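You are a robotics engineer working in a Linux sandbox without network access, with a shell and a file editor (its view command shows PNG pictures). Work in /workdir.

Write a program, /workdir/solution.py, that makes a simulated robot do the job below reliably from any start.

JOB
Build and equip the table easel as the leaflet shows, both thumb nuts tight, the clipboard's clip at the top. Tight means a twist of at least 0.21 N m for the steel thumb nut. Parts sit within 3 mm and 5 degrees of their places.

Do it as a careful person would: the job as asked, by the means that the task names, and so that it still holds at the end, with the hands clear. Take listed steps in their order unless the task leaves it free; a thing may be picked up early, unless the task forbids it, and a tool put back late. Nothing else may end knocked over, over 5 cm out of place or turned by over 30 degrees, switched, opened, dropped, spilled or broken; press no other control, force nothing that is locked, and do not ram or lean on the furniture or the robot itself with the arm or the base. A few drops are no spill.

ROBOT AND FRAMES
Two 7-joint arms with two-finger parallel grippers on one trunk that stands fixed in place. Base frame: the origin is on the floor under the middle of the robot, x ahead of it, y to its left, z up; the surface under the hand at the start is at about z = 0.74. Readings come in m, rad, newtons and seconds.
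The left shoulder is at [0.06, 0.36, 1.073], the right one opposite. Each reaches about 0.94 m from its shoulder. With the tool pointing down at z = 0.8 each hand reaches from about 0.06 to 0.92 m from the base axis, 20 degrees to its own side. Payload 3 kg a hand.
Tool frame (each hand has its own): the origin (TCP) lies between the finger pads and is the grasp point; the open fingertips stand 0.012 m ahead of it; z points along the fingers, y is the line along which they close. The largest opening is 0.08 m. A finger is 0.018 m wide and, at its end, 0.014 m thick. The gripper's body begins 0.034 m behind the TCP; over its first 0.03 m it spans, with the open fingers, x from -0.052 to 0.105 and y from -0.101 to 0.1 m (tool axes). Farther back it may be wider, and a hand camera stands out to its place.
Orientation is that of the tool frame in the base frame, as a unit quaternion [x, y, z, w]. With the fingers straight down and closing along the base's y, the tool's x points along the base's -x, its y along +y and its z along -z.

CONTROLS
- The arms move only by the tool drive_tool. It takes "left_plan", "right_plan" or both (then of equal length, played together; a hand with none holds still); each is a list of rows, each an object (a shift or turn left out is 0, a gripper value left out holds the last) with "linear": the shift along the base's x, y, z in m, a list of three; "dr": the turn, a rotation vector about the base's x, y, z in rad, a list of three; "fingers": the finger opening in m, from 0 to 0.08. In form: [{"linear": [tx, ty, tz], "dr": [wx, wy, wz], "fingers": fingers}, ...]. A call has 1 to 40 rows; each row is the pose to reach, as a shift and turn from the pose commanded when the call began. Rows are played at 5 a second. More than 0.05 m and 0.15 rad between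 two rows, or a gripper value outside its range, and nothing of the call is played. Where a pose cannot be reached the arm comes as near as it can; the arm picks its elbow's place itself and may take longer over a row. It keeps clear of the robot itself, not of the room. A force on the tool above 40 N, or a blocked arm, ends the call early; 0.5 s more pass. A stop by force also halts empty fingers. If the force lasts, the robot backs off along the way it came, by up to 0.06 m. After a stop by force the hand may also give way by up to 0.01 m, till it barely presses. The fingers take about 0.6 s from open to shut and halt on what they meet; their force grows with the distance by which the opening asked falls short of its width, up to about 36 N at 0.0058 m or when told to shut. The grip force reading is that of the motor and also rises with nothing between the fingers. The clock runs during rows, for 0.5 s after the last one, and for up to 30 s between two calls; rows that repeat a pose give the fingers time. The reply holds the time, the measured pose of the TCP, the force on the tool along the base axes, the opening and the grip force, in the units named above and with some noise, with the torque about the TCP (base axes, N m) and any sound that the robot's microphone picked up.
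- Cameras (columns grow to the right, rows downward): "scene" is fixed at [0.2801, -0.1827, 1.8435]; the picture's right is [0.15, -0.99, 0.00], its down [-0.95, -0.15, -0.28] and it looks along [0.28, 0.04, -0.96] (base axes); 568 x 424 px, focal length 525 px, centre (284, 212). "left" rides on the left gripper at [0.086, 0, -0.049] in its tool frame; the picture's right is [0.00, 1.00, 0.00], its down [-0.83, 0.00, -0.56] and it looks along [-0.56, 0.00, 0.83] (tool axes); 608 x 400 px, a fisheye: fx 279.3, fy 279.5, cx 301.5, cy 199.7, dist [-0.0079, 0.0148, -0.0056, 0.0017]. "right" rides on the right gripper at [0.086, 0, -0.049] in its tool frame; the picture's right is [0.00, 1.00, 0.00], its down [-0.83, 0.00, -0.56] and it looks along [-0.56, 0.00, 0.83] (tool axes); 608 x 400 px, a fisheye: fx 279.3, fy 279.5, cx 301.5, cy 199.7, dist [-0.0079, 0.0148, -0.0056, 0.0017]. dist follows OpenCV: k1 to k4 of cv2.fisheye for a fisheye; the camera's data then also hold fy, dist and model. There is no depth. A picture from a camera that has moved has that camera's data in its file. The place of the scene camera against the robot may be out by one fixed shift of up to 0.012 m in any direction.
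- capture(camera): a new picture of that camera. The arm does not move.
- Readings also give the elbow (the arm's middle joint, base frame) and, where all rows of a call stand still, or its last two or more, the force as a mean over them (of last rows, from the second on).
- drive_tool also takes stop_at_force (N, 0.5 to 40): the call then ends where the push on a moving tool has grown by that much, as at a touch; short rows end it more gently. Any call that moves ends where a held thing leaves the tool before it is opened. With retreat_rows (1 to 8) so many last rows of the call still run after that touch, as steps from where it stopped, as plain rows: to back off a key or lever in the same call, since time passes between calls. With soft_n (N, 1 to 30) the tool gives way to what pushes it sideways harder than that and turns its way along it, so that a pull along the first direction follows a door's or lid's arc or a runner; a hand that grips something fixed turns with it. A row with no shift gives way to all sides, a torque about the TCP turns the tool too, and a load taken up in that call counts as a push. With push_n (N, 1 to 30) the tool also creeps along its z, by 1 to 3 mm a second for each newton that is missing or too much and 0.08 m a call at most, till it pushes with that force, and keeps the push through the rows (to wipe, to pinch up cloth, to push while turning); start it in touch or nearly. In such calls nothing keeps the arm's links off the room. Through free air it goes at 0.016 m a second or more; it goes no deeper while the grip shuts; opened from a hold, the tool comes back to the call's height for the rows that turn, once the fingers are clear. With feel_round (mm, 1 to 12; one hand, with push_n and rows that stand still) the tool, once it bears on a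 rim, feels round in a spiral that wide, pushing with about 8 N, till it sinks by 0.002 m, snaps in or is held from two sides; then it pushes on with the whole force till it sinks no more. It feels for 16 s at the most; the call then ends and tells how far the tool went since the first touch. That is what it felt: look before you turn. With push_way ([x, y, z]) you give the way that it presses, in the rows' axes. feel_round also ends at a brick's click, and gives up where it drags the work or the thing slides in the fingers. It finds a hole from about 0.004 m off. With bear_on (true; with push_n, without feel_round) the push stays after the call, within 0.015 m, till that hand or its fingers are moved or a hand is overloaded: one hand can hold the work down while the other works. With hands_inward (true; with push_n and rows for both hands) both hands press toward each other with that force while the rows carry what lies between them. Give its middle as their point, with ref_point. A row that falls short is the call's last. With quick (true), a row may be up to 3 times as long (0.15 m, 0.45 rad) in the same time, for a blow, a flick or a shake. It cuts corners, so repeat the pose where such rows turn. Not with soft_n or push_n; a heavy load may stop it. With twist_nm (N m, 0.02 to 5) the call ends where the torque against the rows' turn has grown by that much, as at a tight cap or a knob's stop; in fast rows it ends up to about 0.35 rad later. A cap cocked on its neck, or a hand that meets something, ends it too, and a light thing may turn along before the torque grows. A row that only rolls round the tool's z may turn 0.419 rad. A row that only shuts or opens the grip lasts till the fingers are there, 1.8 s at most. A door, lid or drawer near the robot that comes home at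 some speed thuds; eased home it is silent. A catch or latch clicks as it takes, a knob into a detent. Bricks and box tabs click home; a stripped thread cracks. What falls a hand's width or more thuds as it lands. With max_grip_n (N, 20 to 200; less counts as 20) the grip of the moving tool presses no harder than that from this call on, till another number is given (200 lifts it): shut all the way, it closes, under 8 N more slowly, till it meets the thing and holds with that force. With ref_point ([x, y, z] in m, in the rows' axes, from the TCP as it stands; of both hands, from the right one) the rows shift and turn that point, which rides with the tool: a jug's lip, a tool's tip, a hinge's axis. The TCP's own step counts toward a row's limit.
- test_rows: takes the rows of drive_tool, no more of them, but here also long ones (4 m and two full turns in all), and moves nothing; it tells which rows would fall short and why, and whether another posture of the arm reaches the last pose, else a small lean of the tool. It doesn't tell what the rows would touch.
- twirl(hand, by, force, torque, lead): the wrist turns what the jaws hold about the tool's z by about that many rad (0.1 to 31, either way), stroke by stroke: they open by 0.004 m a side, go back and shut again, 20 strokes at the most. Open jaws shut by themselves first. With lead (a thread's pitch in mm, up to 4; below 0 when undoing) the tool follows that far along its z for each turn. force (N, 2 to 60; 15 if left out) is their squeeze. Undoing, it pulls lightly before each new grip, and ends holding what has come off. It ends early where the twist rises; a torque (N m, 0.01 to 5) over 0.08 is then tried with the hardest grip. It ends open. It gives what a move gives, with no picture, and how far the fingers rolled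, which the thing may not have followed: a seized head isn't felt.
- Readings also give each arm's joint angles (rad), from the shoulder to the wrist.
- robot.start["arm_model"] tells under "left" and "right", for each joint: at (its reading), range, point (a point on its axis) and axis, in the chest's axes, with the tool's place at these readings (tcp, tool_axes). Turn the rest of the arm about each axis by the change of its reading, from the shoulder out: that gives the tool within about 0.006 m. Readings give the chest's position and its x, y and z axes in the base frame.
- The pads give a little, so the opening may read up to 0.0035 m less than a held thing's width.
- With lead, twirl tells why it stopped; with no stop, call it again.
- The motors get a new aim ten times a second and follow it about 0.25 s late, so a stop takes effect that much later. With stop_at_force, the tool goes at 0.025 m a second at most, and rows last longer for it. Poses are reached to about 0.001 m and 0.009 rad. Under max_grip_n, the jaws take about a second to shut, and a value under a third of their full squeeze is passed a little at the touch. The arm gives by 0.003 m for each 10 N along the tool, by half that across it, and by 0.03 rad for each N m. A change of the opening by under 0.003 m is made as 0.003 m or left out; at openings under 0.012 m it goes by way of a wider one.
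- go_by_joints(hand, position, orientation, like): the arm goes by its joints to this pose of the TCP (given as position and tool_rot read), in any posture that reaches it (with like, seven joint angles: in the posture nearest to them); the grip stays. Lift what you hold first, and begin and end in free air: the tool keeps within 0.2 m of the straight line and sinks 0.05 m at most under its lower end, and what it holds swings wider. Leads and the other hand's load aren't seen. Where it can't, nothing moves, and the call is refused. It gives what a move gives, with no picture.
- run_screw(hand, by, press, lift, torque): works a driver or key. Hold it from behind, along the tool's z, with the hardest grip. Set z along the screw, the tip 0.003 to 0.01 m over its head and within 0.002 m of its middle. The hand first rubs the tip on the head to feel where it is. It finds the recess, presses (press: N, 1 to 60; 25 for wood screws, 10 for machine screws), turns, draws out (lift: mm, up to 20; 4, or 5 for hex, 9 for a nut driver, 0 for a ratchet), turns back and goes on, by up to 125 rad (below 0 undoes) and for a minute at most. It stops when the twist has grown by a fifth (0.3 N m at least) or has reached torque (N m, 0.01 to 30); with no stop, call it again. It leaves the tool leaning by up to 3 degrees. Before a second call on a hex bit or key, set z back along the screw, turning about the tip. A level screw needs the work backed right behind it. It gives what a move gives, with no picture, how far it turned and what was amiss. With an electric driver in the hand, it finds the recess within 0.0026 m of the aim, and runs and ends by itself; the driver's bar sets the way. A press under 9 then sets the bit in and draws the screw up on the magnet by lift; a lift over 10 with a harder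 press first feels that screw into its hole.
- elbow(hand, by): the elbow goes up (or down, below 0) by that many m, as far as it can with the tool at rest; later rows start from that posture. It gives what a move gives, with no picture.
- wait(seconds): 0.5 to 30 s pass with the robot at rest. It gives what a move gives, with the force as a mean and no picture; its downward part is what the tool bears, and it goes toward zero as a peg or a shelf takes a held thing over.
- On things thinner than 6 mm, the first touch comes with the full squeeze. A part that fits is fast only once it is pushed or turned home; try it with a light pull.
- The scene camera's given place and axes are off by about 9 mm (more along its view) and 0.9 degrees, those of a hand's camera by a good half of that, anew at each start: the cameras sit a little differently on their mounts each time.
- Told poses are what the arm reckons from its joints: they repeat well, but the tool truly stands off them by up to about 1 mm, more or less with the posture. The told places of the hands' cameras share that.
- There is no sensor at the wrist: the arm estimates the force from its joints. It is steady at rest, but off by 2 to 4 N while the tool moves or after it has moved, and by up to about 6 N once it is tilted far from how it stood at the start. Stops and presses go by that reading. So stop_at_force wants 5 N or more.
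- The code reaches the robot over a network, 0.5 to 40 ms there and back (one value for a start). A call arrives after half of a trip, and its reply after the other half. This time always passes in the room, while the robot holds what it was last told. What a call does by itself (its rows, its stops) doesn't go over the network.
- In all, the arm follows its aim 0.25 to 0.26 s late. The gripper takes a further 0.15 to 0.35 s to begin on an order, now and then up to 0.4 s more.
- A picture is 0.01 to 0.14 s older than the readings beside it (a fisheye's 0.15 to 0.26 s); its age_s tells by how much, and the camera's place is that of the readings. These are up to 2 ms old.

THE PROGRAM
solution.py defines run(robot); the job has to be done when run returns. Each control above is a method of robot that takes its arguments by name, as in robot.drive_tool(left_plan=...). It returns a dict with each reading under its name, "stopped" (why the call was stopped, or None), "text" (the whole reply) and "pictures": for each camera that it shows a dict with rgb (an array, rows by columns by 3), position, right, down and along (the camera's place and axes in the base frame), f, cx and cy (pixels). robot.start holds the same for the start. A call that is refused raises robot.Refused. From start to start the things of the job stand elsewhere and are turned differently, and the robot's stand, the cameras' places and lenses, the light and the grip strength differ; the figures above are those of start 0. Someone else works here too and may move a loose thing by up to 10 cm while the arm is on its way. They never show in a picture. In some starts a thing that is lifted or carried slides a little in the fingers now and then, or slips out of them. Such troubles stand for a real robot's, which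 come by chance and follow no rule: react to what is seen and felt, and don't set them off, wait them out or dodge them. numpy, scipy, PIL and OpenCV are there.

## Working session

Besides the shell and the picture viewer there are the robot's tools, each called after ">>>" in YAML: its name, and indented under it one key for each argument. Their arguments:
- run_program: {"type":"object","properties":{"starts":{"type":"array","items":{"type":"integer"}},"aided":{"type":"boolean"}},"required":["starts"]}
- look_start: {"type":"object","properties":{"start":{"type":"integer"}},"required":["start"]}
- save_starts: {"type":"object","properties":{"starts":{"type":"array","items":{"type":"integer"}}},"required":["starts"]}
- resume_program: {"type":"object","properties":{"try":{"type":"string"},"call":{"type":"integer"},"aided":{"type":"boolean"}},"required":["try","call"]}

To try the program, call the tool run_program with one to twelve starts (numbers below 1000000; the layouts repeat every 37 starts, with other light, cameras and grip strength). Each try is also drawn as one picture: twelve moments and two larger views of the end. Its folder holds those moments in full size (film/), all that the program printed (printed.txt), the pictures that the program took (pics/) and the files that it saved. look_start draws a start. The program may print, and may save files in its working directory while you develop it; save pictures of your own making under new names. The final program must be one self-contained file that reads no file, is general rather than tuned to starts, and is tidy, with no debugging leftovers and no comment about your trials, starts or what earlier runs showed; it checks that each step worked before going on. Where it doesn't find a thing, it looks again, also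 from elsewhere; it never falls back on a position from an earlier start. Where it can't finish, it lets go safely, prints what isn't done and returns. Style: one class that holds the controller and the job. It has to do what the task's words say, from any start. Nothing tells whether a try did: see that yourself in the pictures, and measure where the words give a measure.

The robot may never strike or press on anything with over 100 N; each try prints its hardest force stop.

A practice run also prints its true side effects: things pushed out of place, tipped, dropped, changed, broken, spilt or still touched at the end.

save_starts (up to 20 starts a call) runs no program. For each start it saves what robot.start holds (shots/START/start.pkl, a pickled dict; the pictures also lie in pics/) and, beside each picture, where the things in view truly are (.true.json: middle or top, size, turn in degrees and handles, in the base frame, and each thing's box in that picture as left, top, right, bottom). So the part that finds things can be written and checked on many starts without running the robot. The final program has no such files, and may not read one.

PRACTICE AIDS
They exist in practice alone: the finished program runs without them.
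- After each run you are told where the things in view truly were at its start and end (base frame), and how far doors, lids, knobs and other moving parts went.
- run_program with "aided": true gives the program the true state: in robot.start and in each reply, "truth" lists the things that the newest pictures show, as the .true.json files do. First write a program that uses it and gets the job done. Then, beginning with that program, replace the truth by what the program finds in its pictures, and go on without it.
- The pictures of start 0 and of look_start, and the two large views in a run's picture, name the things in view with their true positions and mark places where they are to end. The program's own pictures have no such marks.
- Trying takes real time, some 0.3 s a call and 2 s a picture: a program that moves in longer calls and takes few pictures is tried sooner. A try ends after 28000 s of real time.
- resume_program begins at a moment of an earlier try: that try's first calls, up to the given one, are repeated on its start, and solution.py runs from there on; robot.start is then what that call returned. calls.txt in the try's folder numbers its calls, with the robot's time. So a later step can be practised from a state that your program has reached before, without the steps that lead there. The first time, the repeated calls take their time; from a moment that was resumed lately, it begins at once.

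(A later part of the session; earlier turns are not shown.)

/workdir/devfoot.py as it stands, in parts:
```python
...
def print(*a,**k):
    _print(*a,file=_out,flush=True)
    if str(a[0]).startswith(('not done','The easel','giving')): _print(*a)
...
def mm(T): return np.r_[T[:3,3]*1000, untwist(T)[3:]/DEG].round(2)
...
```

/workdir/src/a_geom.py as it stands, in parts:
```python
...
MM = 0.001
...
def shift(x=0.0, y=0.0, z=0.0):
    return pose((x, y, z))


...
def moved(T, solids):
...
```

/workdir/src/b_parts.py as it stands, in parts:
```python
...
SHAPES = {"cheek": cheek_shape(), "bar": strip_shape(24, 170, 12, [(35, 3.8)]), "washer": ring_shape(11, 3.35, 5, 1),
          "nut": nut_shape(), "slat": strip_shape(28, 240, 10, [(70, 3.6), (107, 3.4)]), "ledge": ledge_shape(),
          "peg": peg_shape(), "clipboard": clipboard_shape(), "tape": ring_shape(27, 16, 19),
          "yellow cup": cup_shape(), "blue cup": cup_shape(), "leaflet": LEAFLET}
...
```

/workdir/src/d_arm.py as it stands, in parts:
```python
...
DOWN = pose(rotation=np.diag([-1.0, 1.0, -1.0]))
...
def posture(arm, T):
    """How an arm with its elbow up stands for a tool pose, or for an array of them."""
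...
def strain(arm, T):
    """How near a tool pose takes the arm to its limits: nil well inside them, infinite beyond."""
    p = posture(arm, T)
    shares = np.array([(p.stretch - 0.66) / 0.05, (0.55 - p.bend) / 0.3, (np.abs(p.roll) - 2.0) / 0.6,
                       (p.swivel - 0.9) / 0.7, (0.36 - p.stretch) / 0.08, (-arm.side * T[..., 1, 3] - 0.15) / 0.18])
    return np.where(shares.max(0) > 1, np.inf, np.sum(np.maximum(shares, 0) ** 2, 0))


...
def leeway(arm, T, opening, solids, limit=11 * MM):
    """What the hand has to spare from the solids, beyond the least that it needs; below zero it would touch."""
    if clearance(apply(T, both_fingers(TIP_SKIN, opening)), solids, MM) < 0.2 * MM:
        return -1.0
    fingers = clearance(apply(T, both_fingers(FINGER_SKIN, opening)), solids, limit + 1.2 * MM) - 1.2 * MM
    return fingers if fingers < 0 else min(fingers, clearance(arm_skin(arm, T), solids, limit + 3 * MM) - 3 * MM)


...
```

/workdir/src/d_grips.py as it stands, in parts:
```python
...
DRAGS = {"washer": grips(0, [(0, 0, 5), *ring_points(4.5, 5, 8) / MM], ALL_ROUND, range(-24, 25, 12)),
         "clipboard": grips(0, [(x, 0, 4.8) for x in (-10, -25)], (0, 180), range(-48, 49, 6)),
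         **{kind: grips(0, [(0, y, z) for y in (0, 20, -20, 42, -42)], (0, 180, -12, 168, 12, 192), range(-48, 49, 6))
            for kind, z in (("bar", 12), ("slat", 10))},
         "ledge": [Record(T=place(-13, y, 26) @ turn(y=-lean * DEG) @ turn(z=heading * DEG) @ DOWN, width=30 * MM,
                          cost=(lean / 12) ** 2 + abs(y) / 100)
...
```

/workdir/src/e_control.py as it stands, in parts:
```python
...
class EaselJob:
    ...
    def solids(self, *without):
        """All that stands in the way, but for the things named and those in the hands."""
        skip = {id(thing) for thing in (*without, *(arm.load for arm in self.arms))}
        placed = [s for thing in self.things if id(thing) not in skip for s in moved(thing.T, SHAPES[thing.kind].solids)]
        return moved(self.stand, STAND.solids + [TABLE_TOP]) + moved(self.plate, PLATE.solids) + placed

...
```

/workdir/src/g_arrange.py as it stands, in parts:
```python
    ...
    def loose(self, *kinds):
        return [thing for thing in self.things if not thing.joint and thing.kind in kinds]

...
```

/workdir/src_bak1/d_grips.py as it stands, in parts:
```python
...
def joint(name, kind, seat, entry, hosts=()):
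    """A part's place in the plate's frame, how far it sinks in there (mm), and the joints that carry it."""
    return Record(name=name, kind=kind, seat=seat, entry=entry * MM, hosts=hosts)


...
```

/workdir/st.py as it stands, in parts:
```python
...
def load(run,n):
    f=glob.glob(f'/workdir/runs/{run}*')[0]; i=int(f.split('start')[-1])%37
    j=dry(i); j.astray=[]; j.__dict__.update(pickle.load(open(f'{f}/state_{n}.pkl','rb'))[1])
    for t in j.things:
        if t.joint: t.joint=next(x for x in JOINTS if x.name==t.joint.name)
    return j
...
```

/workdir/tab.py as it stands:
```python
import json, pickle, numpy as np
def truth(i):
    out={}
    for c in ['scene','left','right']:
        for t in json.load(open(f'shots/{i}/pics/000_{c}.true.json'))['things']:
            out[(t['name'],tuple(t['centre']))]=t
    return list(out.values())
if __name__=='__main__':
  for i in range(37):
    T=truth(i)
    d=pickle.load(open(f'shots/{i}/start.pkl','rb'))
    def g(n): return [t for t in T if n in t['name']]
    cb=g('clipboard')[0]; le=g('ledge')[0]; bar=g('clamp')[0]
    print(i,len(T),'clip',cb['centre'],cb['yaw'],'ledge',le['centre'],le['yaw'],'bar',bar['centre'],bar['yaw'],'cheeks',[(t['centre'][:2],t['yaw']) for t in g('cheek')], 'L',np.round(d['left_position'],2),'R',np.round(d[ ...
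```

```bash
cd /workdir && cat src/g_arrange.py
```

```text
    # ------------------------------------------------------------ making room

    def above(self, level, *without):
        """The solids that rise above a level of the stand, given in millimetres."""
        return [s for s in self.solids(*without) if s.corners[:, 2].max() > self.stand[2, 3] + (level + 2.5) * MM]

    def loose(self, *kinds):
        return [thing for thing in self.things if not thing.joint and thing.kind in kinds]

    def rests(self, thing):
        """The free ones among the places that are set aside for a thing."""
        poses = [self.stand @ T for kind, T in RACKED + RESTS if kind == thing.kind]
        return [T for T in poses if distance(thing.kind, shift(z=2 * MM) @ T, self.solids(thing)) > 0.2 * MM]

    def spots(self, thing, keep_off=(), on_plate=True):
        """Free places for a thing, as pairs of its pose and the room round it."""
        model = SHAPES[thing.kind]
        if thing.kind in ("cheek", "clipboard"):
            return [(T, 0.03) for T in self.rests(thing)]
        rim = np.vstack([model.edges[:, :3], [(0, 0, 0)]]) * (1, 1, 0)
        half = np.abs(rim).max(0) / MM + 4
        home = moved(self.stand, PLATE.solids[:1])
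        fields = [(self.stand, MAT, (-210, 130), (-487, 412), home + list(keep_off))]
        if thing.kind not in ROUND:
            fields.append((self.stand, -6, (-100, 125), (247 - half[1], 287 + half[1]), keep_off))
        elif on_plate:
            holes = [box((-71, 71), (y - 7, y + 7), (0, 1)) for y in (-70, 70)] + [box((-104, 24), (-190, -138), (0, 1))]
            fields.append((self.plate, 0, (-112, 70), (-198, 122), moved(self.plate, holes)))
        found = []
        for frame, level, xs, ys, extra in fields:
            places = grid(np.arange(xs[0] + half[0], xs[1] - half[0], 12), np.arange(ys[0] + half[1], ys[1] - half[1], 12), [level]) * MM
            room = room_around(frame, self.above(level, thing) + list(extra))(places[:, None] + rim).min(1)
            inside = np.minimum(places[:, :2] / MM - (xs[0], ys[0]) - half[:2], (xs[1], ys[1]) - half[:2] - places[:, :2] / MM).min(1)
            found += [(frame @ pose(at), min(gap, 0.035, (20 + edge) * MM)) for at, gap, edge in zip(places, room, inside) if gap > 8 * MM]
        return found

    def stretch(self, arms, kind, poses):
        """How far the nearest of the arms has to stretch for its plainest grip on a part at each of the poses."""
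        grip = min(GRIPS[kind], key=lambda grip: grip.cost)
        return np.min([posture(arm, poses @ grip.T).stretch for arm in arms], 0)

    def shelve(self, thing, takers, accept, keep_off=(), on_plate=True):
        """Moves a thing to a free spot that passes a test, within easy reach of one of the takers.  Tells whether it did.

        It ends upright if it can, else on its side.
        """
        givers = [arm for arm in self.arms if arm.load is thing] or [arm for arm in self.arms if self.plan(thing, thing.T, arms=[arm])]
        spots = self.spots(thing, keep_off, on_plate)
        if not givers or not spots:
            return False
        poses = np.array([T for T, _ in spots])
        costs = norm((poses - thing.T)[:, :2, 3], axis=1) - 8 * np.array([room for _, room in spots])
        costs += sum(8 * np.maximum(self.stretch(arms, thing.kind, poses) - 0.65, 0) for arms in (givers, takers))
        for tilts in SETTLING.get(thing.kind, [(0, 0)]) if thing.T[2, 2] < 0.95 else [(0, 0)]:
            cost = costs.copy()
            for heading in np.arange(32 if any(tilts) else 16) * 135 * DEG:
                spot = rest = best = poses[cost.argmin()]
                cost[norm((poses - best)[:, :2, 3], axis=1) < 0.03] += 10
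                if any(tilts):
                    spot, rest = (resting(thing.kind, turn(z=heading) @ turn(y=a * DEG), best[:3, 3], best[2, 3]) for a in tilts)
                plan = self.plan(thing, spot, arms=givers)
                if plan and accept(rest):
                    self.trace("shelve", thing.kind, plan.arm.name, mm(inv(self.stand) @ spot), mm(plan.grip.T @ DOWN), rest)
                    self.set_down(plan)
                    return True
        return False

    def relay(self, thing, seat):
        """Sets a thing down where and how a hand can take it to its seat; a nut on its side, where it can be righted.

        Failing that it goes to where both hands can take it.
        """
        def handy(rest):
            if thing.kind == "nut" and rest[2, 2] < 0.5:
                middle = apply(rest, middle_of("nut"))
                leaning = (resting("nut", turn(z=a) @ turn(y=24 * DEG), middle, middle[2] - 13.8 * MM) for a in np.arange(4) * np.pi / 2)
                return any(self.plan(thing, goal, rest) for goal in leaning)
            rolls = grid(*[(-3 * MM, 3 * MM)] * 2, [0]) if rest[2, 2] < 0.5 else np.zeros((1, 3))
            return all(self.plan(thing, seat, pose(roll) @ rest) for roll in rolls)

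        def in_the_open(rest):
            return all(self.plan(thing, rest, rest, [arm]) for arm in self.arms)

        return (self.shelve(thing, [arm for arm in self.arms if self.plan(thing, seat, seat, [arm])] or self.arms, handy)
                or not in_the_open(thing.T) and self.shelve(thing, self.arms, in_the_open))

    def drag(self, thing):
        """Draws a flat thing to where it can be gripped.  Tells whether it did."""
        model, solids = SHAPES[thing.kind], self.solids(thing)
        headings = np.arange(0, 360, 22.5) * DEG if thing.kind in ROUND else [np.pi]
        for length, heading in grid(np.arange(0.02, 0.18, 0.015), headings):
            way = length * self.stand[:3, :3] @ (np.cos(heading), np.sin(heading), 0)
            stages = [pose(share * way + 2 * MM * UP) for share in np.linspace(0, 1, 8)]
            if any(distance(thing.kind, T @ thing.T, solids) < 0.3 * MM for T in stages[1:]):
                continue
            end = pose(way) @ thing.T
            if thing.kind in ROUND and abs(floor_under(end[:3, 3], solids, 0.003) - end[2, 3]) > 2 * MM:
                continue
            if not all(self.plan(thing, T, T) for T in (pose(0.75 * way) @ thing.T, end)):
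                continue
            options = [(strain(arm, np.array(stages) @ thing.T @ hold.T).max() + 0.3 * hold.cost, arm, hold)
                       for arm in self.arms for hold in DRAGS[thing.kind]]
            for cost, arm, hold in sorted(options, key=lambda option: option[0]):
                tool, own = thing.T @ hold.T, moved(thing.T, model.solids)
                if np.isfinite(cost) and all(leeway(arm, T @ tool, hold.width, solids + moved(T @ shift(z=-MM), own)) >= 0 for T in stages):
                    self.trace("drag", thing.kind, arm.name, way, mm(hold.T @ DOWN))
                    self.pull(arm, thing, hold, way)
                    return True
        return False

    def pull(self, arm, thing, hold, way):
        """Pinches a thing or presses on it, and slides it along a way."""
        self.travel(arm, thing.T @ hold.T @ shift(z=-0.03), 0.03)
        self.check_place(thing, arm)
        self.go(arm, thing.T @ hold.T @ shift(z=-0.008), stride=8 * MM, rest=4, fingers=hold.width)
        if hold.width:
            self.creep(arm, thing.T @ hold.T)
            self.set_fingers(arm, 0, max_grip_n=20)
            start = shift(z=1.5 * MM) @ arm.tool
        else:
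            start = shift(z=-2.5 * MM) @ thing.T @ hold.T
        self.go(arm, start, pose(way) @ start, stride=4 * MM)
        if hold.width:
            self.release(arm, hold.width)
        else:
            self.go(arm, shift(z=0.03) @ arm.tool, stride=8 * MM)
            self.set_fingers(arm, 0.03)
        self.lay(thing, pose(way) @ thing.T)
        self.check_place(thing, arm)

    def unblock(self, thing):
        """Makes a thing grippable: drags it clear or moves a neighbour away.  Tells whether it did."""
        if thing.kind in DRAGS and self.drag(thing):
            return True
        around = moved(thing.T, [cylinder(35, (0, 1))])
        for other in sorted(self.loose(*ROUND, "bar", "slat"), key=lambda other: norm((other.T - thing.T)[:3, 3]))[:6]:
            def helps(*spots):
                added = [Record(kind=other.kind, T=spot, seat=None, joint=None) for spot in spots]
                return self.supposing(self.plate, lambda: self.plan(thing, thing.T, without=[other]), added)

            if other is not thing and helps() and self.shelve(other, self.arms, helps, around, on_plate=False):
                return True
        return False

    def stand_up(self, peg):
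        """Stands a lying peg on the end of an empty holder, beside which the hand can come down flat.

        The peg may have to be relaid first.  Tells whether it was moved.
        """
        for rest in self.rests(peg)[:1]:
            plan = self.plan(peg, rest)
            if not plan:
                return self.relay(peg, rest)
            self.trace("shelve", "peg up", plan.arm.name, mm(inv(self.stand) @ rest), mm(plan.grip.T @ DOWN), rest)
            self.set_down(plan)
            return True
        return False

    def rescue(self, joint):
        """Moves a peg that lies or hangs on an edge, or a thing that the joint's part would shut in.  Tells whether it did."""
        def grippable(thing, spot, joints):
            parts = [Record(kind=one.kind, T=self.seat_of(one), seat=None, joint=None) for one in joints]
            return self.supposing(self.plate, lambda: self.plan(thing, spot, spot), parts)

        pegs = self.loose("peg")
        if joint.kind != "cheek" and any(self.stand_up(peg) for peg in pegs if peg.T[2, 2] < 0.5):
            return True
        things = [peg for peg in pegs if peg.T[2, 2] > 0.98 and peg.T[2, 3] - floor_under(peg.T[:3, 3], self.solids(peg), 0.012) > 3 * MM]
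        if joint.hosts and joint.kind not in ROUND:
            things += [thing for thing in self.loose(*ROUND) if not grippable(thing, thing.T, [joint])]
        coming = [one for one in JOINTS if one.kind not in ROUND and not self.mounted(one.name)]
        return any(self.shelve(thing, self.arms, lambda spot: grippable(thing, spot, coming), on_plate=False) for thing in things)

    # ------------------------------------------------------------ moving the plate

    def survey_stances(self):
        """For each stance of the plate, what it costs to slide it there and how many loose things lie there."""
        fixed = moved(self.stand, STAND.solids[1:])
        fixed += [s for thing in self.things if thing.seat is None and thing.kind not in ROUND
                  for s in moved(thing.T, SHAPES[thing.kind].solids)]
        rims = np.einsum("...ij,pj->...pi", STANCES[..., :2, :2], PLATE_RIM[:, :2]) + STANCES[..., None, :2, 3]
        margin = room_around(self.stand, fixed)(rims).min(-1)
        crowd = sum(in_plate_way(STANCES, inv(self.stand) @ thing.T, thing.kind) for thing in self.loose(*ROUND) if thing.seat is None)
        toll = 0.3 + (7 * MM / (margin + 1e-5)) ** 3 + 0.3 * crowd
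        borne = np.all((STANCES[..., 0, :] @ PLATE_LOADS.T) > -195 * MM, -1)
        toll[(margin < 2 * MM) | ~borne] = np.inf
        cost = np.full(toll.shape, np.inf)
        cost[nearest_stance(inv(self.stand) @ self.plate)] = 0
        for _ in range(100):
            cost = np.minimum(cost, ndimage.grey_erosion(cost, structure=-STRIDES, mode="constant", cval=np.inf) + toll)
        return Record(cost=cost, crowd=crowd, margin=margin)

    def overreach(self, joint, plates, arms=None):
        """The stretch that a joint asks for with the plate at these poses; the clamp's parts ask for that of the nuts."""
        joints = NUT_JOINTS if joint.kind in ("bar", "washer", "nut") else [joint]
        return np.max([self.stretch(arms or self.arms, one.kind, plates @ one.seat) for one in joints], 0)

    def supposing(self, plate, test, added=()):
        """The result of a test with the plate standing at a pose, and with some things added."""
        present, things = self.plate, self.things
        self.things = things + list(added)
        self.set_plate(plate)
        result = test()
        self.things = things
        self.set_plate(present)
        return result

    def bring_in_reach(self, joint, accept, arms=None):
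        """Slides the plate to the handiest stance in which a joint is within reach and that passes a test."""
        found = self.survey_stances()
        stretch = self.overreach(joint, self.stand @ STANCES, arms)
        score = 0.5 * found.cost + 5 * found.crowd + 40 * norm(STANCES - np.eye(4), axis=(-1, -2)) * (joint.kind == "tape")
        score += 4 * (np.maximum(stretch - 0.68, 0) / 0.01) ** 2 + np.where(found.margin > 6 * MM, 0, np.inf)
        for _ in range(20):
            best = np.unravel_index(score.argmin(), score.shape)
            if not np.isfinite(score[best]):
                break
            score[tuple(slice(max(0, i - 2), i + 3) for i in best)] = np.inf
            if self.supposing(self.stand @ STANCES[best], accept):
                return self.slide_plate(plate_way(found.cost, best, inv(self.stand) @ self.plate))
        raise RuntimeError(f"the {joint.name} is out of reach wherever the plate stands")

    def plate_offset(self, goal):
        """How far the plate's farthest point is from a goal."""
        return norm((apply(self.plate, PLATE_RIM) - apply(goal, PLATE_RIM))[:, :2], axis=1).max()

    def restore_plate(self):
        cost, home = self.survey_stances().cost, nearest_stance(np.eye(4))
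        if not np.isfinite(cost[home]):
            raise RuntimeError("the plate has no way back")
        self.slide_plate(plate_way(cost, home, inv(self.stand) @ self.plate), 1.2 * MM)

    def clear_way(self, way):
        """Moves the loose things out of the plate's way, and washers and nuts to where they can be gripped afterwards."""
        swept = [s for T in way for s in moved(self.stand @ T, PLATE.solids[:1])]
        end = self.stand @ way[-1]
        clamp = [Record(kind=joint.kind, T=end @ joint.seat, seat=None, joint=None) for joint in JOINTS if joint.kind in ("bar", "nut")]

        def grippable(thing, spot):
            probe = Record(kind=thing.kind)
            self.lay(probe, spot)
            later = spot if probe.seat is None else end @ probe.seat
            return self.supposing(end, lambda: self.plan(thing, later, later), clamp)

        for thing in self.loose(*ROUND):
            needed = thing.kind in ("washer", "nut")
            in_way = thing.seat is None and in_plate_way(way, inv(self.stand) @ thing.T, thing.kind).any()
            if in_way or needed and not grippable(thing, thing.T):
                joint = next(joint for joint in JOINTS if joint.kind == thing.kind and not self.mounted(joint.name))
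                takers = [min(self.arms, key=lambda arm: self.stretch([arm], thing.kind, end @ joint.seat))]
                if not self.shelve(thing, takers, lambda spot: grippable(thing, spot), swept, on_plate=needed):
                    if not self.plan(thing, thing.T) and self.unblock(thing):
                        return self.clear_way(way)
                    if in_way:
                        raise RuntimeError(f"the {thing.kind} can't be moved out of the plate's way")
                if self.lost:
                    self.find_missing()
                    return self.clear_way(way)

    def handle_for(self, way):
        """The hand and the grip, in the plate's frame, with which the plate is best slid along a way."""
        holds = [(grip.T, grip) for grip in HANDLES["plate"]]
        holds += [(thing.seat @ grip.T, grip) for thing in self.mounted() for grip in HANDLES.get(thing.kind, ())]
        plates = self.stand @ way
        options = [(grip.cost / 2 + (wrenching(way, T[:3, 3]) / 0.06) ** 2 + strain(arm, plates @ T).max(), arm, T, grip.width + 0.012)
                   for arm in self.arms for T, grip in holds]
        riders = [thing for thing in self.things if thing.seat is not None]
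        own = PLATE.solids[1:] + [s for thing in riders for s in moved(thing.seat, SHAPES[thing.kind].solids)]
        others = [s for thing in self.things if thing.seat is None for s in moved(thing.T, SHAPES[thing.kind].solids)]
        for cost, arm, T, opening in sorted(options, key=lambda option: option[0]):
            if np.isfinite(cost) and all(leeway(arm, P @ T @ shift(z=-back), opening, others + moved(P, own)) >= 0
                                         for P in [*plates[::3], plates[-1]] for back in (0, 0.015, 0.035)):
                self.trace("handle", arm.name, mm(T @ DOWN), round(wrenching(way, T[:3, 3]), 3))
                return arm, T, opening
        raise RuntimeError("the plate can't be taken hold of")

    def slide_plate(self, way, tolerance=4 * MM):
        """Slides the plate along a way, measuring it as it goes."""
        self.trace("way", len(way), mm(way[-1]))
        self.clear_way(way)
        arm, handle, opening = self.handle_for(way)
        goals = list(self.stand @ way)
        self.travel(arm, self.plate @ handle @ shift(z=-0.035), opening)
        self.measure_easel(self.look(arm))
        self.go(arm, self.plate @ handle @ shift(z=-0.02), rest=1)
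        try:
            if self.creep(arm, self.plate @ handle, 8, 4 * MM) and norm((arm.tool - self.plate @ handle)[:3, 3]) > 2 * MM:
                raise RuntimeError("the hand met something at the plate")
            self.set_fingers(arm, 0, max_grip_n=200)
            height = arm.tool[2, 3]
            for stage in range(len(goals) // 5 + 6):
                self.measure_easel(self.look(arm))
                self.trace("plate", mm(inv(self.stand) @ self.plate), arm.opening, arm.force, arm.moment)
                ahead = goals[5 * stage + 1:5 * stage + 6]
                if not ahead and self.plate_offset(goals[-1]) < tolerance:
                    break
                if self.plate_offset(goals[min(5 * stage, len(goals) - 1)]) > 0.025:
                    raise RuntimeError("the plate doesn't follow the hand")
                hold = inv(levelled(self.plate)) @ arm.tool
                tools = [shift(z=height - (goal @ hold)[2, 3]) @ goal @ hold for goal in ahead or goals[-1:]]
                rows = [T for A, B in zip([arm.tool] + tools, tools) for T in between(arm, A, B, 4 * MM, 0.02)]
                self.drive(arm, rows + rows[-1:] * 2)
                self.set_plate(arm.tool @ inv(hold))
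        except RuntimeError:
            self.doubt_all()
            raise
        finally:
            self.release(arm, opening)
        self.measure_easel(self.look(arm))
```

```bash
cd /workdir && cat src/h_job.py; cat build.py devfoot.py x1.py ed.py ev.sh pr.sh
```

```text
    # ------------------------------------------------------------ the job

    def is_done(self, joint):
        return bool(self.mounted(joint.name)) and (joint.kind != "nut" or joint.name in self.tight)

    def advance(self, joint):
        """Takes the next step toward a joint: the joint itself, or whatever it needs first."""
        while self.doubted and not any(arm.load for arm in self.arms):
            thing = self.doubted.pop()
            self.verify(thing, thing.joint, [])
        self.find_missing()
        things, seat = self.loose(joint.kind) or self.mounted(joint.name), self.seat_of(joint)
        held = [arm.load for arm in self.arms if arm.load]

        def servable():
            return self.plan(things[0], self.seat_of(joint), self.seat_of(joint), without=self.mounted(joint.name))

        def direct():
            return [plan for plan in (self.plan(thing, self.seat_of(joint)) for thing in things) if plan]

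        if held:
            held[0].tries += 1
            plan = held[0].kind == joint.kind and held[0].tries < 3 and not self.doubted and self.plan(held[0], seat)
            return self.mount(joint, plan) if plan else self.put_away(held[0])
        for thing in self.loose(joint.kind):
            if norm((thing.T - seat)[:3, 3]) < 8 * MM and self.misfit(thing, joint) < 0.8:
                return self.verify(thing, joint, [])
        if joint.kind in ("slat", CUPS[0]) and self.restored.count(joint.kind) < 2 and self.plate_offset(self.stand) > 3 * MM:
            self.restored.append(joint.kind)
            return self.restore_plate()
        if self.rescue(joint):
            return None
        if joint.kind in ("bar", "washer", "nut") and self.overreach(joint, self.plate) > 0.705 or not servable():
            return self.bring_in_reach(joint, servable)
        if self.mounted(joint.name):
            return self.tighten(self.mounted(joint.name)[0])
        plans = direct()
        if plans:
            return self.mount(joint, min(plans, key=lambda plan: plan.cost))
        grippable = [thing for thing in things if self.plan(thing, thing.T)]
        if any(self.relay(thing, seat) for thing in grippable):
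            return None
        if any(self.unblock(thing) for thing in things if not any(thing is other for other in grippable)):
            return None
        if not grippable and self.plate_offset(self.stand) > 0.02:
            return self.restore_plate()
        arms = [arm for arm in self.arms if any(self.plan(thing, thing.T, arms=[arm]) for thing in grippable)]
        return self.bring_in_reach(joint, direct, arms)

    def put_away(self, thing):
        """Sets a held thing down anywhere free."""
        if not self.shelve(thing, self.arms, lambda spot: True):
            raise RuntimeError(f"there is no place for the {thing.kind}")

    def recover(self):
        """After a failed step: notes what has left the fingers, draws the hands back and looks for the plate if it has gone."""
        for arm in self.arms:
            if not arm.parked:
                self.drive(arm, [arm.tool] * 3)
                if arm.load:
                    try:
                        self.measure_load(arm, self.look(arm))
                    except RuntimeError:
                        self.put_away(arm.load)
                cramped = self.gap(arm, arm.tool, arm.opening, self.solids()) < 4 * MM
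                if (self.astray or cramped) and (arm.tool - self.stand)[2, 3] < 0.17:
                    self.go(arm, shift(z=0.07 if self.astray else 0.03) @ arm.tool, stride=8 * MM)
        if self.astray:
            self.measure_easel(self.look_at(apply(self.plate, (0, -0.04, 0)), 0.3, unlike=self.astray[1:]), 0.1)

    def persist(self, step, finished, patience=10):
        """Repeats a step till it has done its work, recovering from each failure."""
        failures = 0
        for _ in range(5 * patience):
            if finished():
                return
            try:
                if failures:
                    self.recover()
                step()
            except (RuntimeError, self.robot.Refused) as trouble:
                print("trouble:", trouble)
                failures += 1
                if failures >= patience:
                    break
        raise RuntimeError("a step failed too often")

    def inspect(self):
        """Looks at the finished easel and checks the parts that lie in the open."""
        views = []
        for target in ((0.02, -0.13, 0.03), (-0.02, 0.02, 0.08)):
            views.insert(0, self.look_at(apply(self.plate, target), 0.22, unlike=[view.T[:3, 2] for view in views]))
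            self.measure_easel(views[0])
        for thing in self.mounted():
            if thing.kind in ("peg", "clipboard", "tape", *CUPS):
                self.verify(thing, thing.joint, showing(views, apply(thing.T, middle_of(thing.kind)), self.solids(thing)))
        self.checked = True

    def next_joint(self):
        return next((joint for joint in JOINTS if not self.is_done(joint)), None)

    def finish(self):
        """Lets go of whatever is held and takes both hands away."""
        for arm in self.arms:
            for step in (self.recover, lambda: arm.load and self.put_away(arm.load), lambda: self.park(arm)):
                try:
                    step()
                except (RuntimeError, self.robot.Refused) as trouble:
                    print("trouble:", trouble)

    def run(self):
        try:
            self.persist(self.find_kit, lambda: self.ready, 3)
            for _ in range(len(JOINTS) + 16):
                joint = self.next_joint()
                if joint:
                    self.persist(lambda: self.advance(joint), lambda: self.next_joint() is not joint)
                    self.trace("DONE", joint.name)
                else:
                    self.persist(self.inspect, lambda: self.checked or self.next_joint(), 3)
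        except (RuntimeError, self.robot.Refused) as trouble:
            print("giving up:", trouble)
        if self.ready:
            self.finish()
        undone = [joint.name for joint in JOINTS if not self.is_done(joint)]
        print("not done: " + ", ".join(undone) if undone else "The easel is built and equipped.")


def run(robot):
    EaselJob(robot).run()
import sys,glob,base64
fs=sorted(glob.glob('/workdir/src/*.py')); src=''
for f in fs:
    t=open(f).read().rstrip()+'\n'
    src+=t if not src else ('\n' if t.startswith('    ') else '\n\n')+t
for f in sys.argv[1:]:
    if f.endswith('.pkl'): src+='\nSTATE=%r\n'%base64.b64encode(open(f,'rb').read()).decode()
    else: src+=open(f).read()
open('/workdir/solution.py','w').write(src); compile(src,'solution.py','exec'); print(src.count('\n'),'lines')

# ================================================================ DEV
import pickle, time, os, traceback, base64
np.set_printoptions(precision=2, suppress=True, linewidth=200)
STATE=None
_out=open('trace.txt','w'); _print=print
def print(*a,**k):
    _print(*a,file=_out,flush=True)
    if str(a[0]).startswith(('not done','The easel','giving')): _print(*a)
class Recorder:
    def __init__(s, robot, n=0):
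        s._r=robot; s.start=robot.start; s.Refused=robot.Refused; s.n=n; s.f=open('log.pkl','wb'); pickle.dump(('start',{},robot.start),s.f); s.last=robot.start; s.truth=robot.start.get('truth')
    def __getattr__(s, name):
        def call(**kw):
            s.n+=1
            r=getattr(s._r,name)(**kw); pickle.dump((name,kw,r),s.f); s.f.flush()
            if 'left_position' in r: s.last=r
            if r.get('pictures') and r.get('truth'): s.truth=r['truth']
            if (r.get('stopped') and not kw.get('stop_at_force')) or any('out of reach' in k for k in r): print(f'   [{s.n}] {name} stopped:',(r.get('stopped') or 'REACH')[:110])
            snd=[(k,v) for k,v in r.items() if 'sound' in k or 'heard' in k]
            if snd: print(f'   [{s.n}] SOUND',snd)
            return r
        return call
def mm(T): return np.r_[T[:3,3]*1000, untwist(T)[3:]/DEG].round(2)
def six(v): return np.r_[v[:3]*1000,v[3:]/DEG].round(2)
def draw(view,items,scale=2,gain=1.2):
    im=cv2.resize(np.clip(view.image[...,::-1]*gain,0,255).astype(np.uint8),None,fx=scale,fy=scale,interpolation=cv2.INTER_CUBIC)
    for edges,col in items:
        for u in project(view,edges[:,:3]):
            cv2.circle(im,tuple(int(round(((x+0.5)*scale-0.5)*16)) for x in u),12,col,-1,cv2.LINE_AA,4)
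    return np.ascontiguousarray(im[::-1,::-1])
DEVNAMES={'washer':'washer','nut':'nut','peg':'peg','tape':'tape','yellow':'yellow cup','blue':'blue cup'}
class Dev(EaselJob):
    def __init__(s,robot):
        if STATE:
            n,d=pickle.loads(base64.b64decode(STATE)); s.astray=[]; s.__dict__.update(d); s.restored=s.restored if isinstance(s.restored,list) else []; s.robot=Recorder(robot,n); s.relink()
        else: super().__init__(Recorder(robot))
    def relink(s):
        for t in s.things:
            if t.joint: t.joint=next(j for j in JOINTS if j.name==t.joint.name)
    def save(s,tag):
        pickle.dump((s.robot.n,{k:v for k,v in s.__dict__.items() if k not in('robot',)}),open(f'state_{s.robot.n}.pkl','wb')); print(f'== [{s.robot.n}] t={s.robot.last.get("time_s",0):.0f} cpu={time.process_time():.0f}',tag)
    def look(s,arm):
        v=super().look(arm); v.n=s.robot.n; v.items=[]
        pickle.dump(Record(**{**vars(v),'image':None}),open(f'view_{v.n}.pkl','wb'))
        return v
    def trace(s,tag,*a):
        if a and isinstance(a[0],Record):
            view,model,found,prior,others=a
            print(f'   [{view.n}] {tag:9s} sup {found.support:.2f} n {found.count:.0f} d',mm(inv(prior)@found.T),'doubt',six(found.doubt)[:3])
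            view.items.append((visible_edges(view,model,found.T,others),[(0,0,255),(0,255,0),(255,255,0),(255,0,255)][len(view.items)%4]))
            pickle.dump(Record(**{**vars(view),'image':None}),open(f'view_{view.n}.pkl','wb'))
        elif tag=='DONE':
            if not hasattr(s,'saved'): s.saved=set()
            if a[0] in s.saved or not s.mounted(a[0]): return
            s.saved.add(a[0]); t=s.mounted(a[0])[0]; s.save(a[0]+' '+s.versus(t))
        elif tag=='found': print(f'   [{s.robot.n}] found',*a,s.versus(Record(kind=a[0],T=s.stand@pose(a[1][:3]/1000)@turn(*a[1][3:]*DEG))))
        elif tag=='shelve': print(f'   [{s.robot.n}]',tag,*a[:4])
        else: print(f'   [{s.robot.n}]',tag,*[six(x) if isinstance(x,np.ndarray) and x.shape==(6,) and tag in('error','after','seated','sits','step','felt') else x for x in a])
    def from_truth(s):
        for t in s.robot.start['truth']:
            for k,kind in DEVNAMES.items():
                if k in t['name']:
                    c=np.array(t['centre']); l=apply(inv(s.stand),c)
                    R=turn(y=-t['tilt']*DEG) if l[0]<-0.205 or t['tilt']>80 else turn(x=-t['tilt']*DEG)
                    s.things.append(Record(kind=kind,T=pose(c)@R@pose(-middle_of(kind)),seat=None, joint=None))
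    def versus(s,t):
        c=apply(t.T,middle_of(t.kind)); xs=[x for x in s.robot.truth or [] if t.kind.split()[0] in x['name']]
        if not xs: return ''
        x=min(xs,key=lambda x:norm(x['centre']-c)); return f"TRUE d={((c-x['centre'])*1000).round(1)} tilt {x['tilt']} vs {angle_between(t.T[:3,2],UP)/DEG:.0f}"
    def find_missing(s):
        m=s.missing(); super().find_missing()
        if m: s.save('found')
    def recover(s):
        print(f'   [{s.robot.n}] recover'); super().recover()
    def slide_plate(s,*a):
        super().slide_plate(*a); s.save('slid')
def run(robot):
    Dev(robot).run()
def _p(f): return '/workdir/src/'+f+('' if f.endswith('.py') else '.py')
def sub(f,a,b):
    s=open(_p(f)).read(); assert s.count(a)==1,(f,s.count(a),a); open(_p(f),'w').write(s.replace(a,b))
def swap(f,start,end,new):
    s=open(_p(f)).read(); a=s.index(start); b=s.index(end,a+1) if end else len(s)
    open(_p(f),'w').write(s[:a]+new+s[b:])
#!/bin/bash
# ev.sh RUN [from to]: main events
./pr.sh $1 ${2:-0} ${3:-99999} | grep "trouble\|shelve\|drag\|way \|felt\|SOUND\|giving\|REACH\|^== .*[kpre] TRUE\|^== .*nut" | sed 's/TRUE.*//; s/\[\[.*//; s/cpu=[0-9]* //; s/felt \(\[[^]]*\]\).*/felt \1/' | cut -c1-110 | uniq | tr '\n' ';' | sed 's/;== /; /g; s/  */ /g'; echo
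#!/bin/bash
# pr.sh RUN [from] [to] [all]
d=$(ls -d runs/$1 runs/$1* 2>/dev/null | head -1); f=$d/trace.txt; [ -f $f ] || f=$d/printed.txt
awk -v a=${2:-0} -v b=${3:-99999} '{ if (match($0,/\[[0-9]+\]/)) n=substr($0,RSTART+1,RLENGTH-2)+0; if (n>=a && n<=b) print }' $f | if [ -z "$4" ]; then grep -v '^   \[[0-9]*\] [a-z ]* sup \(0\.[789]\|1\.\)' | grep -v '\] \(error\|after\|turned\|seated\|sits\) '; else cat; fi | sed 's/; the commanded pose.*//; s/doubt.*//; s/  */ /g' | cut -c1-170
```

```bash
cd /workdir && cat st.py dr.sh tr.py sv.py j1.py; for r in 88 62; do ./ev.sh 028_start$r; ls runs/028_start$r | grep state | tr '\n' ' '; echo; done
```

```text
import sys; _a=sys.argv; sys.argv=_a[:1]
from dry import *
sys.argv=_a
def load(run,n):
    f=glob.glob(f'/workdir/runs/{run}*')[0]; i=int(f.split('start')[-1])%37
    j=dry(i); j.astray=[]; j.__dict__.update(pickle.load(open(f'{f}/state_{n}.pkl','rb'))[1])
    for t in j.things:
        if t.joint: t.joint=next(x for x in JOINTS if x.name==t.joint.name)
    return j
def why(j,w,P,table=None,every=False):
    for a in j.arms:
        S=j.solids(w)+moved(P,SHAPES[w.kind].solids); seen=0
        for i,g in enumerate(table or GRIPS[w.kind]):
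            T=P@g.T; p=posture(a,T)
            if T[2,2]<-0.43 and abs(T[2,1])<0.4 and (j.jaws_for(a,T,g.width,S) or every) and p.stretch<0.75 and seen<14:
                seen+=1; print(' ',a.name,i,'axis',T[:3,2],'cam',T[:3,0],'in part',g.T[:3,2],'strain',strain(a,T).round(2),'st %.3f bend %.2f roll %.2f sw %.2f'%(p.stretch,p.bend,p.roll,p.swivel),j.jaws_for(a,T,g.width,S),'lee %.1f'%(1000*leeway(a,T,g.width+4*MM,S)))
#!/bin/bash
# dr.sh [flags] -- starts
fl=""; while [[ "$1" == -* ]]; do fl="$fl $1"; shift; done
export OMP_NUM_THREADS=1 OPENBLAS_NUM_THREADS=1
printf "%s\n" "$@" | xargs -P 2 -I{} sh -c "python dry.py $fl {} > v/d{}.txt 2>&1"
for i in "$@"; do cat v/d$i.txt | uniq | sed 's/  */ /g' | cut -c1-600; done
# tr.py RUN name [from to]: truth changes of things
from dev import *
import sys
f=glob.glob(f'runs/{sys.argv[1]}*')[0]; a,b=(int(x) for x in (sys.argv[3:5] or (0,9999))); seen=[]
off=min([int(x.split('_')[-1][:-4]) for x in glob.glob(f+'/view_*.pkl')])-[i for i,(n,kw,r) in enumerate(readlog(f)) if n=='capture'][0]
for i,(n,kw,r) in enumerate(readlog(f)):
    if n in('capture','start'):
        for t in r.get('truth') or []:
            if sys.argv[2] in t['name']:
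                key=np.r_[np.array(t['centre'])*1000,t['tilt']]
                if all(norm(key-k)>2.5 for k in seen[-12:]):
                    seen.append(key)
                    if a<=i+off<=b: print(i+off,t['name'],t['centre'],t['yaw'],t['tilt'])
# usage: sv.py run_folder n1 n2 ... [s=scale] [c=cols] [z] (z = centre crop)
from dev import *
import sys
f=glob.glob(f'runs/{sys.argv[1]}*')[0]; opts=dict(a.split('=') for a in sys.argv[2:] if '=' in a); ns=[int(a) for a in sys.argv[2:] if a.isdigit()]
caps=[r for n,kw,r in readlog(f) if n=='capture']; allv=sorted(int(x.split('_')[-1][:-4]) for x in glob.glob(f+'/view_*.pkl')); ims=[]
for n in ns:
    v=pickle.load(open(f'{f}/view_{n}.pkl','rb')); v.image=make_view(list(caps[allv.index(n)]['pictures'].values())[0]).image
    s=float(opts.get('s',1.25)); im=draw(v,[] if 'raw' in sys.argv else v.items,scale=s,gain=1.1)
    if 'z' in opts: z=int(opts['z']); cy=int(opts.get('y',200)); im=im[int(max(0,cy-z*0.75)*s):int((cy+z*0.75)*s),int((306-z)*s):int((306+z)*s)].copy()
    cv2.putText(im,str(n),(5,22),0,0.8,(0,255,255),2); ims.append(im)
tile(ims,int(opts.get('c',2)))
from dev import *
import sys
np.set_printoptions(precision=2,suppress=True,linewidth=200)
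for f in sorted(glob.glob('runs/02[67]*')):
    L=readlog(f)
    print(f,len(L))
    for h in('left','right'):
        Q=[(i,np.array(r[h+'_joint angles']),np.array(r[h+'_position'])) for i,(n,kw,r) in enumerate(L) if h+'_joint angles' in r]
        for (i,a,pa),(j,b,pb) in zip(Q,Q[1:]):
            if (abs(a[0])>1.3)!=(abs(b[0])>1.3): print('  ',h,j,'FLIP' if abs(b[0])>1.3 else 'back',pa,a[:4],'->',pb,b[:4])
    del L
trouble: the cheek isn't where it was; [81] t=181 left cheek ; [95] felt [-2.61 4.81 -1.28 -0.11 -0.19 -1.05]; [99] t=234 right cheek ; [99] way 25 [-120. -10. 0. 0. 0. 60.]; [99] shelve washer right [-75.59 1.17 0.92 -0.01 -0.15 -0.93] [ 0. 0. 13.2 0. 0. 150. ]; [113] shelve tape right [-179.17 203.83 -16. 0. 0. 0. ] [ 0. 0. 15.3 0. 0. 45. ]; [127] shelve nut right [ -98.61 -103.79 0.87 -0.01 -0.15 -0.93] [ 0. 0. 18.8 0. 0. 105. ]; [141] shelve nut right [-97.44 -31.8 0.87 -0.01 -0.15 -0.93] [ 0. 0. 18.8 0. 0. 105. ];trouble: the nut isn't where it was; [150] way 25 [-120. -10. 0. 0. 0. 60.]; [150] shelve nut right [-97.44 -31.8 0.87 -0.01 -0.15 -0.93] [ 0. 0. 18.8 0. 0. 30. ]; [212] t=422 clamp bar ;trouble: the washer isn't where it was; [238] t=471 left washer ; [257] t=515 right washer ;trouble: the nut isn't where it was; [375] t=788 left nut ; [483] t=1047 right nut ; [483] way 26 [0. 0. 0. 0. 0. 0.]; [530] way 2 [0. 0. 0. 0. 0. 0.]; [546] drag slat left [-0.03 -0. 0. ] [ 0. 42. 24.48 -1.88 -17.93 -11.9 ];trouble: the slat isn't where it was; [562] shelve slat left [-192. 33. -16. 0. 0. 0.] [ 0. 20. 14.9 -9.42 9.42 89.64];trouble: the ledge is out of reach wherever the plate stands;giving up: a step failed too often;
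state_150.pkl state_194.pkl state_212.pkl state_222.pkl state_238.pkl state_257.pkl state_269.pkl state_375.pkl state_483.pkl state_512.pkl state_530.pkl state_54.pkl state_546.pkl state_562.pkl state_594.pkl state_63.pkl state_81.pkl state_99.pkl 
== [62] t=138 left cheek ; [76] t=171 right cheek ; [76] way 25 [-120. -10. 0. 0. 0. 60.]; [76] shelve washer right [-86.12 20.74 0.3 -0.05 -0. -0. ] [ 0. 0. 13.2 0. 0. 135. ]; [90] shelve tape right [-179.17 203.83 -16. 0. 0. -0. ] [ 0. 0. 15.3 0. 0. 0. ]; [104] shelve washer right [-86.12 -27.26 0.34 -0.05 -0. -0. ] [ 0. 0. 15.8 -34.36 4.52 161.66]; [118] shelve nut right [ -95.44 -108.58 0.41 -0.05 -0. -0. ] [ 0. 0. 18.8 0. 0. 180. ]; [132] shelve nut right [-132.39 -229.39 -16. 0. 0. -0. ] [ 0. 0. 21.74 -4.71 35.79 14.5 ]; [190] t=380 clamp bar ; [208] t=417 left washer ; [224] t=458 right washer ; [336] t=719 left nut ;trouble: the nut isn't where it was; [360] felt [-0.03 -2.23 0.39 0.1 0.11 -0.11]; [479] t=1024 right nut ; [479] way 25 [0. 0. 0. 0. 0. 0.]; [522] drag slat left [-0.03 0. 0. ] [ 0. 42. 24.48 -1.88 -17.93 -11.9 ]; [529] shelve slat left [-192. 33. -16. 0. 0. -0.] [ 0. 20. 14.9 -9.42 9.42 89.64];trouble: the ledge is out of reach wherever the plate stands;giving up: a step failed too often;
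state_175.pkl state_190.pkl state_208.pkl state_224.pkl state_336.pkl state_346.pkl state_43.pkl state_479.pkl state_504.pkl state_522.pkl state_563.pkl state_62.pkl state_76.pkl 
```

```bash
cd /workdir && cat dry.py fake.py | head -200
```

```text
import sys,traceback
from fake import *
VERB='-v' in sys.argv
class Dry(EaselJob):
    def drive(s,arm,poses,fingers=None,**o):
        arm.joints=np.zeros(7)
        arm.parked=False
        for A,B in zip([arm.tool]+poses,poses):
            if norm((A-B)[:3,3])>0.0501 or norm(untwist(A@inv(B))[3:])>0.1501: s.log.append(f'BIGROW {sys._getframe(1).f_code.co_name} {mm(inv(A)@B)}')
        st=max(posture(arm,T).stretch for T in poses)
        if st>0.714: s.log.append(f'REACH {st:.3f} {sys._getframe(2).f_code.co_name}')
        s.t+=len(poses)*0.2+0.6; arm.tool=poses[-1]
        if fingers is not None: arm.opening=fingers or s.expect
        if arm.load: arm.load.T=arm.tool@arm.load.in_hand
    def pick(s,plan): s.expect=plan.grip.width; s.log.append(f'{plan.thing.kind[:4]}:{plan.arm.name[0]}') if VERB else 0; super().pick(plan); s.expect=0
    def look(s,arm): return Record(T=arm.tool@arm.mount,tool=arm.tool)
    def measure_easel(s,*a): s.set_plate(s.plate)
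    def persist(s,a,b,c=2): super().persist(a,b,c+2)
    def measure_load(s,*a): pass
    def measure_thing(s,*a): return True
    def ease_in(s,joint,arm,seat): s.go(arm,s.aim(arm,seat)); return True
    def find_missing(s):
        for t in s.lost: s.things.append(t); s.lay(t,s.rest)
        s.lost=[]
    def inspect(s): s.checked=True
    def trace(s,tag,*a):
        if tag in('shelve',): s.log.append(f'shelve {a[0]} {a[1][0]} {a[2][:3].round().astype(int)}'+(f' tilt {a[2][3:].round()}' if norm(a[2][3:5])>5 else '')); s.rest=a[4]
        if tag=='drag': s.log.append(f'drag {a[0]} {a[1][0]} {(a[2][:2]*1000).round()}')
        if tag=='handle': s.log.append(f'by {a[0][0]} {a[1][:3].round().astype(int)} {a[2]}')
        if tag=='DONE' and s.mounted(a[0]): pickle.dump({k:v for k,v in s.__dict__.items() if k!='robot'},open(f'/workdir/v/dry_{s.i}.pkl','wb'))
        if tag=='way': s.log.append(f'PLATE {a[1][[0,1,5]]}')
        if tag=='stroke' and (a[1]<16 or VERB): s.log.append(f'stroke {a[0][0]} {a[1]}')
        if tag=='DONE' and VERB: print(f'  {a[0]} t={s.t:.0f} cpu={time.process_time()-s.c0:.0f}',s.log); s.log.clear()
def dry(i,resume=False):
    j=fake(i); j.__class__=Dry; j.log=[]; j.t=0; j.ready=True; j.expect=0; j.robot.Refused=KeyError; j.i=i
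    if resume:
        j.__dict__.update(pickle.load(open(f'/workdir/v/dry_{i}.pkl','rb')))
        for t in j.things:
            if t.joint: t.joint=next(x for x in JOINTS if x.name==t.joint.name)
    j.c0=time.process_time(); return j
for i in map(int,[a for a in sys.argv[1:] if a.isdigit()]):
    j=dry(i,'-r' in sys.argv)
    print(i,mm(j.plate)[:2],flush=True)
    try: j.run()
    except Exception: traceback.print_exc()
    print(f'   t={j.t:.0f} cpu={time.process_time()-j.c0:.0f}','; '.join(j.log),flush=True)
import glob,time,pickle
exec(compile('\n\n'.join(open(f).read().rstrip()+'\n' for f in sorted(glob.glob('/workdir/src/*.py'))),'all','exec'))
from tab import truth
np.set_printoptions(precision=2,suppress=True,linewidth=200)
def mm(T): return np.r_[T[:3,3]*1000, untwist(T)[3:]/DEG].round(1)
NAMES={'washer':'washer','nut':'nut','peg':'peg','tape':'tape','yellow':'yellow cup','blue':'blue cup'}
def fake(i):
    st=pickle.load(open(f'/workdir/shots/{i}/start.pkl','rb'))
    j=EaselJob(Record(start=st)); T=truth(i); le=[t for t in T if 'ledge' in t['name']][0]
    j.stand=j.plate=pose(np.array(le['centre'])-[.105,.277,.008])
    j.things=[Record(kind=k,T=j.stand@A,seat=None, joint=None) for k,A in RACKED+[('leaflet',place(165,-70))]]
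    for t in T:
        for k,kind in NAMES.items():
            if k in t['name']:
                c=np.array(t['centre']); l=apply(inv(j.stand),c)
                R=turn(y=-t['tilt']*DEG) if l[0]<-0.205 or t['tilt']>80 else turn(x=-t['tilt']*DEG)
                if kind=='peg' and t['tilt']>80: R=turn(y=np.pi/2)
                if kind=='nut' and i==9: R=turn(z=39*DEG)@R
                j.things.append(Record(kind=kind)); j.lay(j.things[-1],pose(c)@R@pose(-middle_of(kind)))
    return j
```

```bash
cd /workdir && cat > t.py <<'E'
from st import *
j=load('028_start62',563)
for t in j.things: print(t.kind,mm(inv(j.stand)@t.T),t.joint and t.joint.name)
print(mm(j.stand),[a.shoulder for a in j.arms])
L=j.loose('ledge')[0]
a=j.arms[0]
st=sorted([(float(posture(a,L.T@h.T).stretch),float(strain(a,L.T@h.T)),i) for i,h in enumerate(DRAGS['ledge'])])
S=j.solids(L)
k=0
for s,e,i in st:
    h=DRAGS['ledge'][i]
    lee=leeway(a,L.T@h.T,h.width,S+moved(L.T@shift(z=-MM),SHAPES['ledge'].solids))
    if k<25 and lee>-0.003: k+=1; print(round(s,3),e,mm(h.T@DOWN),round(lee*1000,1))
E
python t.py; ./pr.sh 028_start62 520 700 | head -30
```

```text
cheek [-1.6 69.9  0.3  0.3 -0.  -0.2] left cheek
cheek [ -1.7 -70.5   0.4   0.2  -0.2  -0.1] right cheek
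bar [101.8  -0.3  16.4   0.1   0.    0.1] clamp bar
slat [-25.5  -0.4  53.8   0.1 -20.   -0.1] middle slat
slat [ 36.3  -0.7  76.5 -31.2  -0.2 177.2] top slat
ledge [105. 277.  -6.   0.   0.  -0.] None
clipboard [  45. -357.   -6.    0.    0.   -0.] None
leaflet [172.2 -34.5  -0.2  -0.1  -0.1  -4.9] None
washer [ 101.8  -35.3   28.3    0.     0.1 -134.9] right washer
tape [-178.1  203.9  -15.3   -0.     0.     0. ] None
washer [101.7  34.7  28.4   0.    0.  -59.9] left washer
yellow cup [-163.9  304.4  -16.2   -0.3    0.2    0. ] None
blue cup [-197.   403.1  -16.7    0.1   -0.1    0. ] None
peg [-189.5 -244.8  -15.8   -0.2   -0.1    0. ] None
peg [  -7.9 -240.4  -16.    -0.1    0.     0. ] None
nut [101.7  34.7  33.8   0.1   0.    0.1] left nut
nut [101.8 -35.3  33.5   0.1   0.    0.1] right nut
[ 826.  -127.3  764.4    0.     0.    -0. ] [array([0.06, 0.36, 1.07]), array([ 0.06, -0.36,  1.07])]
0.703 0.8925614966900413 [-13.  105.   26.   23.5 -23.5 -87.8] 4.3
0.703 1.881394820566257 [-13.  105.   26.  -23.5 -23.5  87.8] 4.3
0.706 0.9407528675543335 [-13.   84.   26.   23.5 -23.5 -87.8] 4.3
0.706 inf [-13.   84.   26.  -23.5 -23.5  87.8] 4.3
0.708 0.9162678901976649 [-13.  105.   26.   21.2 -21.2 -88.2] 5.1
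0.708 1.8039509737366326 [-13.  105.   26.  -21.2 -21.2  88.2] 5.1
0.709 1.017025082674463 [-13.   63.   26.   23.5 -23.5 -87.8] 1.9
0.709 inf [-13.   63.   26.  -23.5 -23.5  87.8] 1.9
0.711 inf [-13.   84.   26.   21.2 -21.2 -88.2] 5.1
0.711 inf [-13.   84.   26.  -21.2 -21.2  88.2] 5.1
0.713 inf [-13.   42.   26.   23.5 -23.5 -87.8] 1.9
0.713 inf [-13.   42.   26.  -23.5 -23.5  87.8] 1.9
0.714 inf [-13.  105.   26.   18.8 -18.8 -88.6] 5.8
0.714 inf [-13.  105.   26.  -18.8 -18.8  88.6] 5.8
0.714 inf [-13.   63.   26.   21.2 -21.2 -88.2] 3.6
0.714 inf [-13.   63.   26.  -21.2 -21.2  88.2] 3.6
0.716 inf [-13.   84.   26.   18.8 -18.8 -88.6] 5.8
0.716 inf [-13.   84.   26.  -18.8 -18.8  88.6] 5.8
0.717 inf [-13.   21.   26.   23.5 -23.5 -87.8] 1.9
0.717 inf [-13.   21.   26.  -23.5 -23.5  87.8] 1.9
0.718 inf [-13.   42.   26.   21.2 -21.2 -88.2] 3.6
0.718 inf [-13.   42.   26.  -21.2 -21.2  88.2] 3.6
0.72 inf [-13.   63.   26.   18.8 -18.8 -88.6] 4.8
0.72 inf [-13.   63.   26.  -18.8 -18.8  88.6] 4.8
0.72 inf [-13.  105.   26.   16.5 -16.5 -88.9] 6.2
== [522] t=1101 cpu=111 middle slat TRUE d=[ 0.9 -0. -0.4] tilt 20 vs 20
 [522] drag slat left [-0.03 0. 0. ] [ 0. 42. 24.48 -1.88 -17.93 -11.9 ]
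 [529] shelve slat left [-192. 33. -16. 0. 0. -0.] [ 0. 20. 14.9 -9.42 9.42 89.64]
== [563] t=1188 cpu=126 top slat TRUE d=[ 0.6 -0. 0.7] tilt 20 vs 20
trouble: the ledge is out of reach wherever the plate stands
 [563] recover
trouble: the ledge is out of reach wherever the plate stands
 [564] recover
trouble: the ledge is out of reach wherever the plate stands
 [565] recover
trouble: the ledge is out of reach wherever the plate stands
 [566] recover
trouble: the ledge is out of reach wherever the plate stands
 [567] recover
trouble: the ledge is out of reach wherever the plate stands
 [568] recover
trouble: the ledge is out of reach wherever the plate stands
 [569] recover
trouble: the ledge is out of reach wherever the plate stands
 [570] recover
trouble: the ledge is out of reach wherever the plate stands
 [571] recover
trouble: the ledge is out of reach wherever the plate stands
giving up: a step failed too often
 [572] recover
 [574] recover
not done: ledge, left peg, right peg, clipboard, tape, yellow cup, blue cup
```

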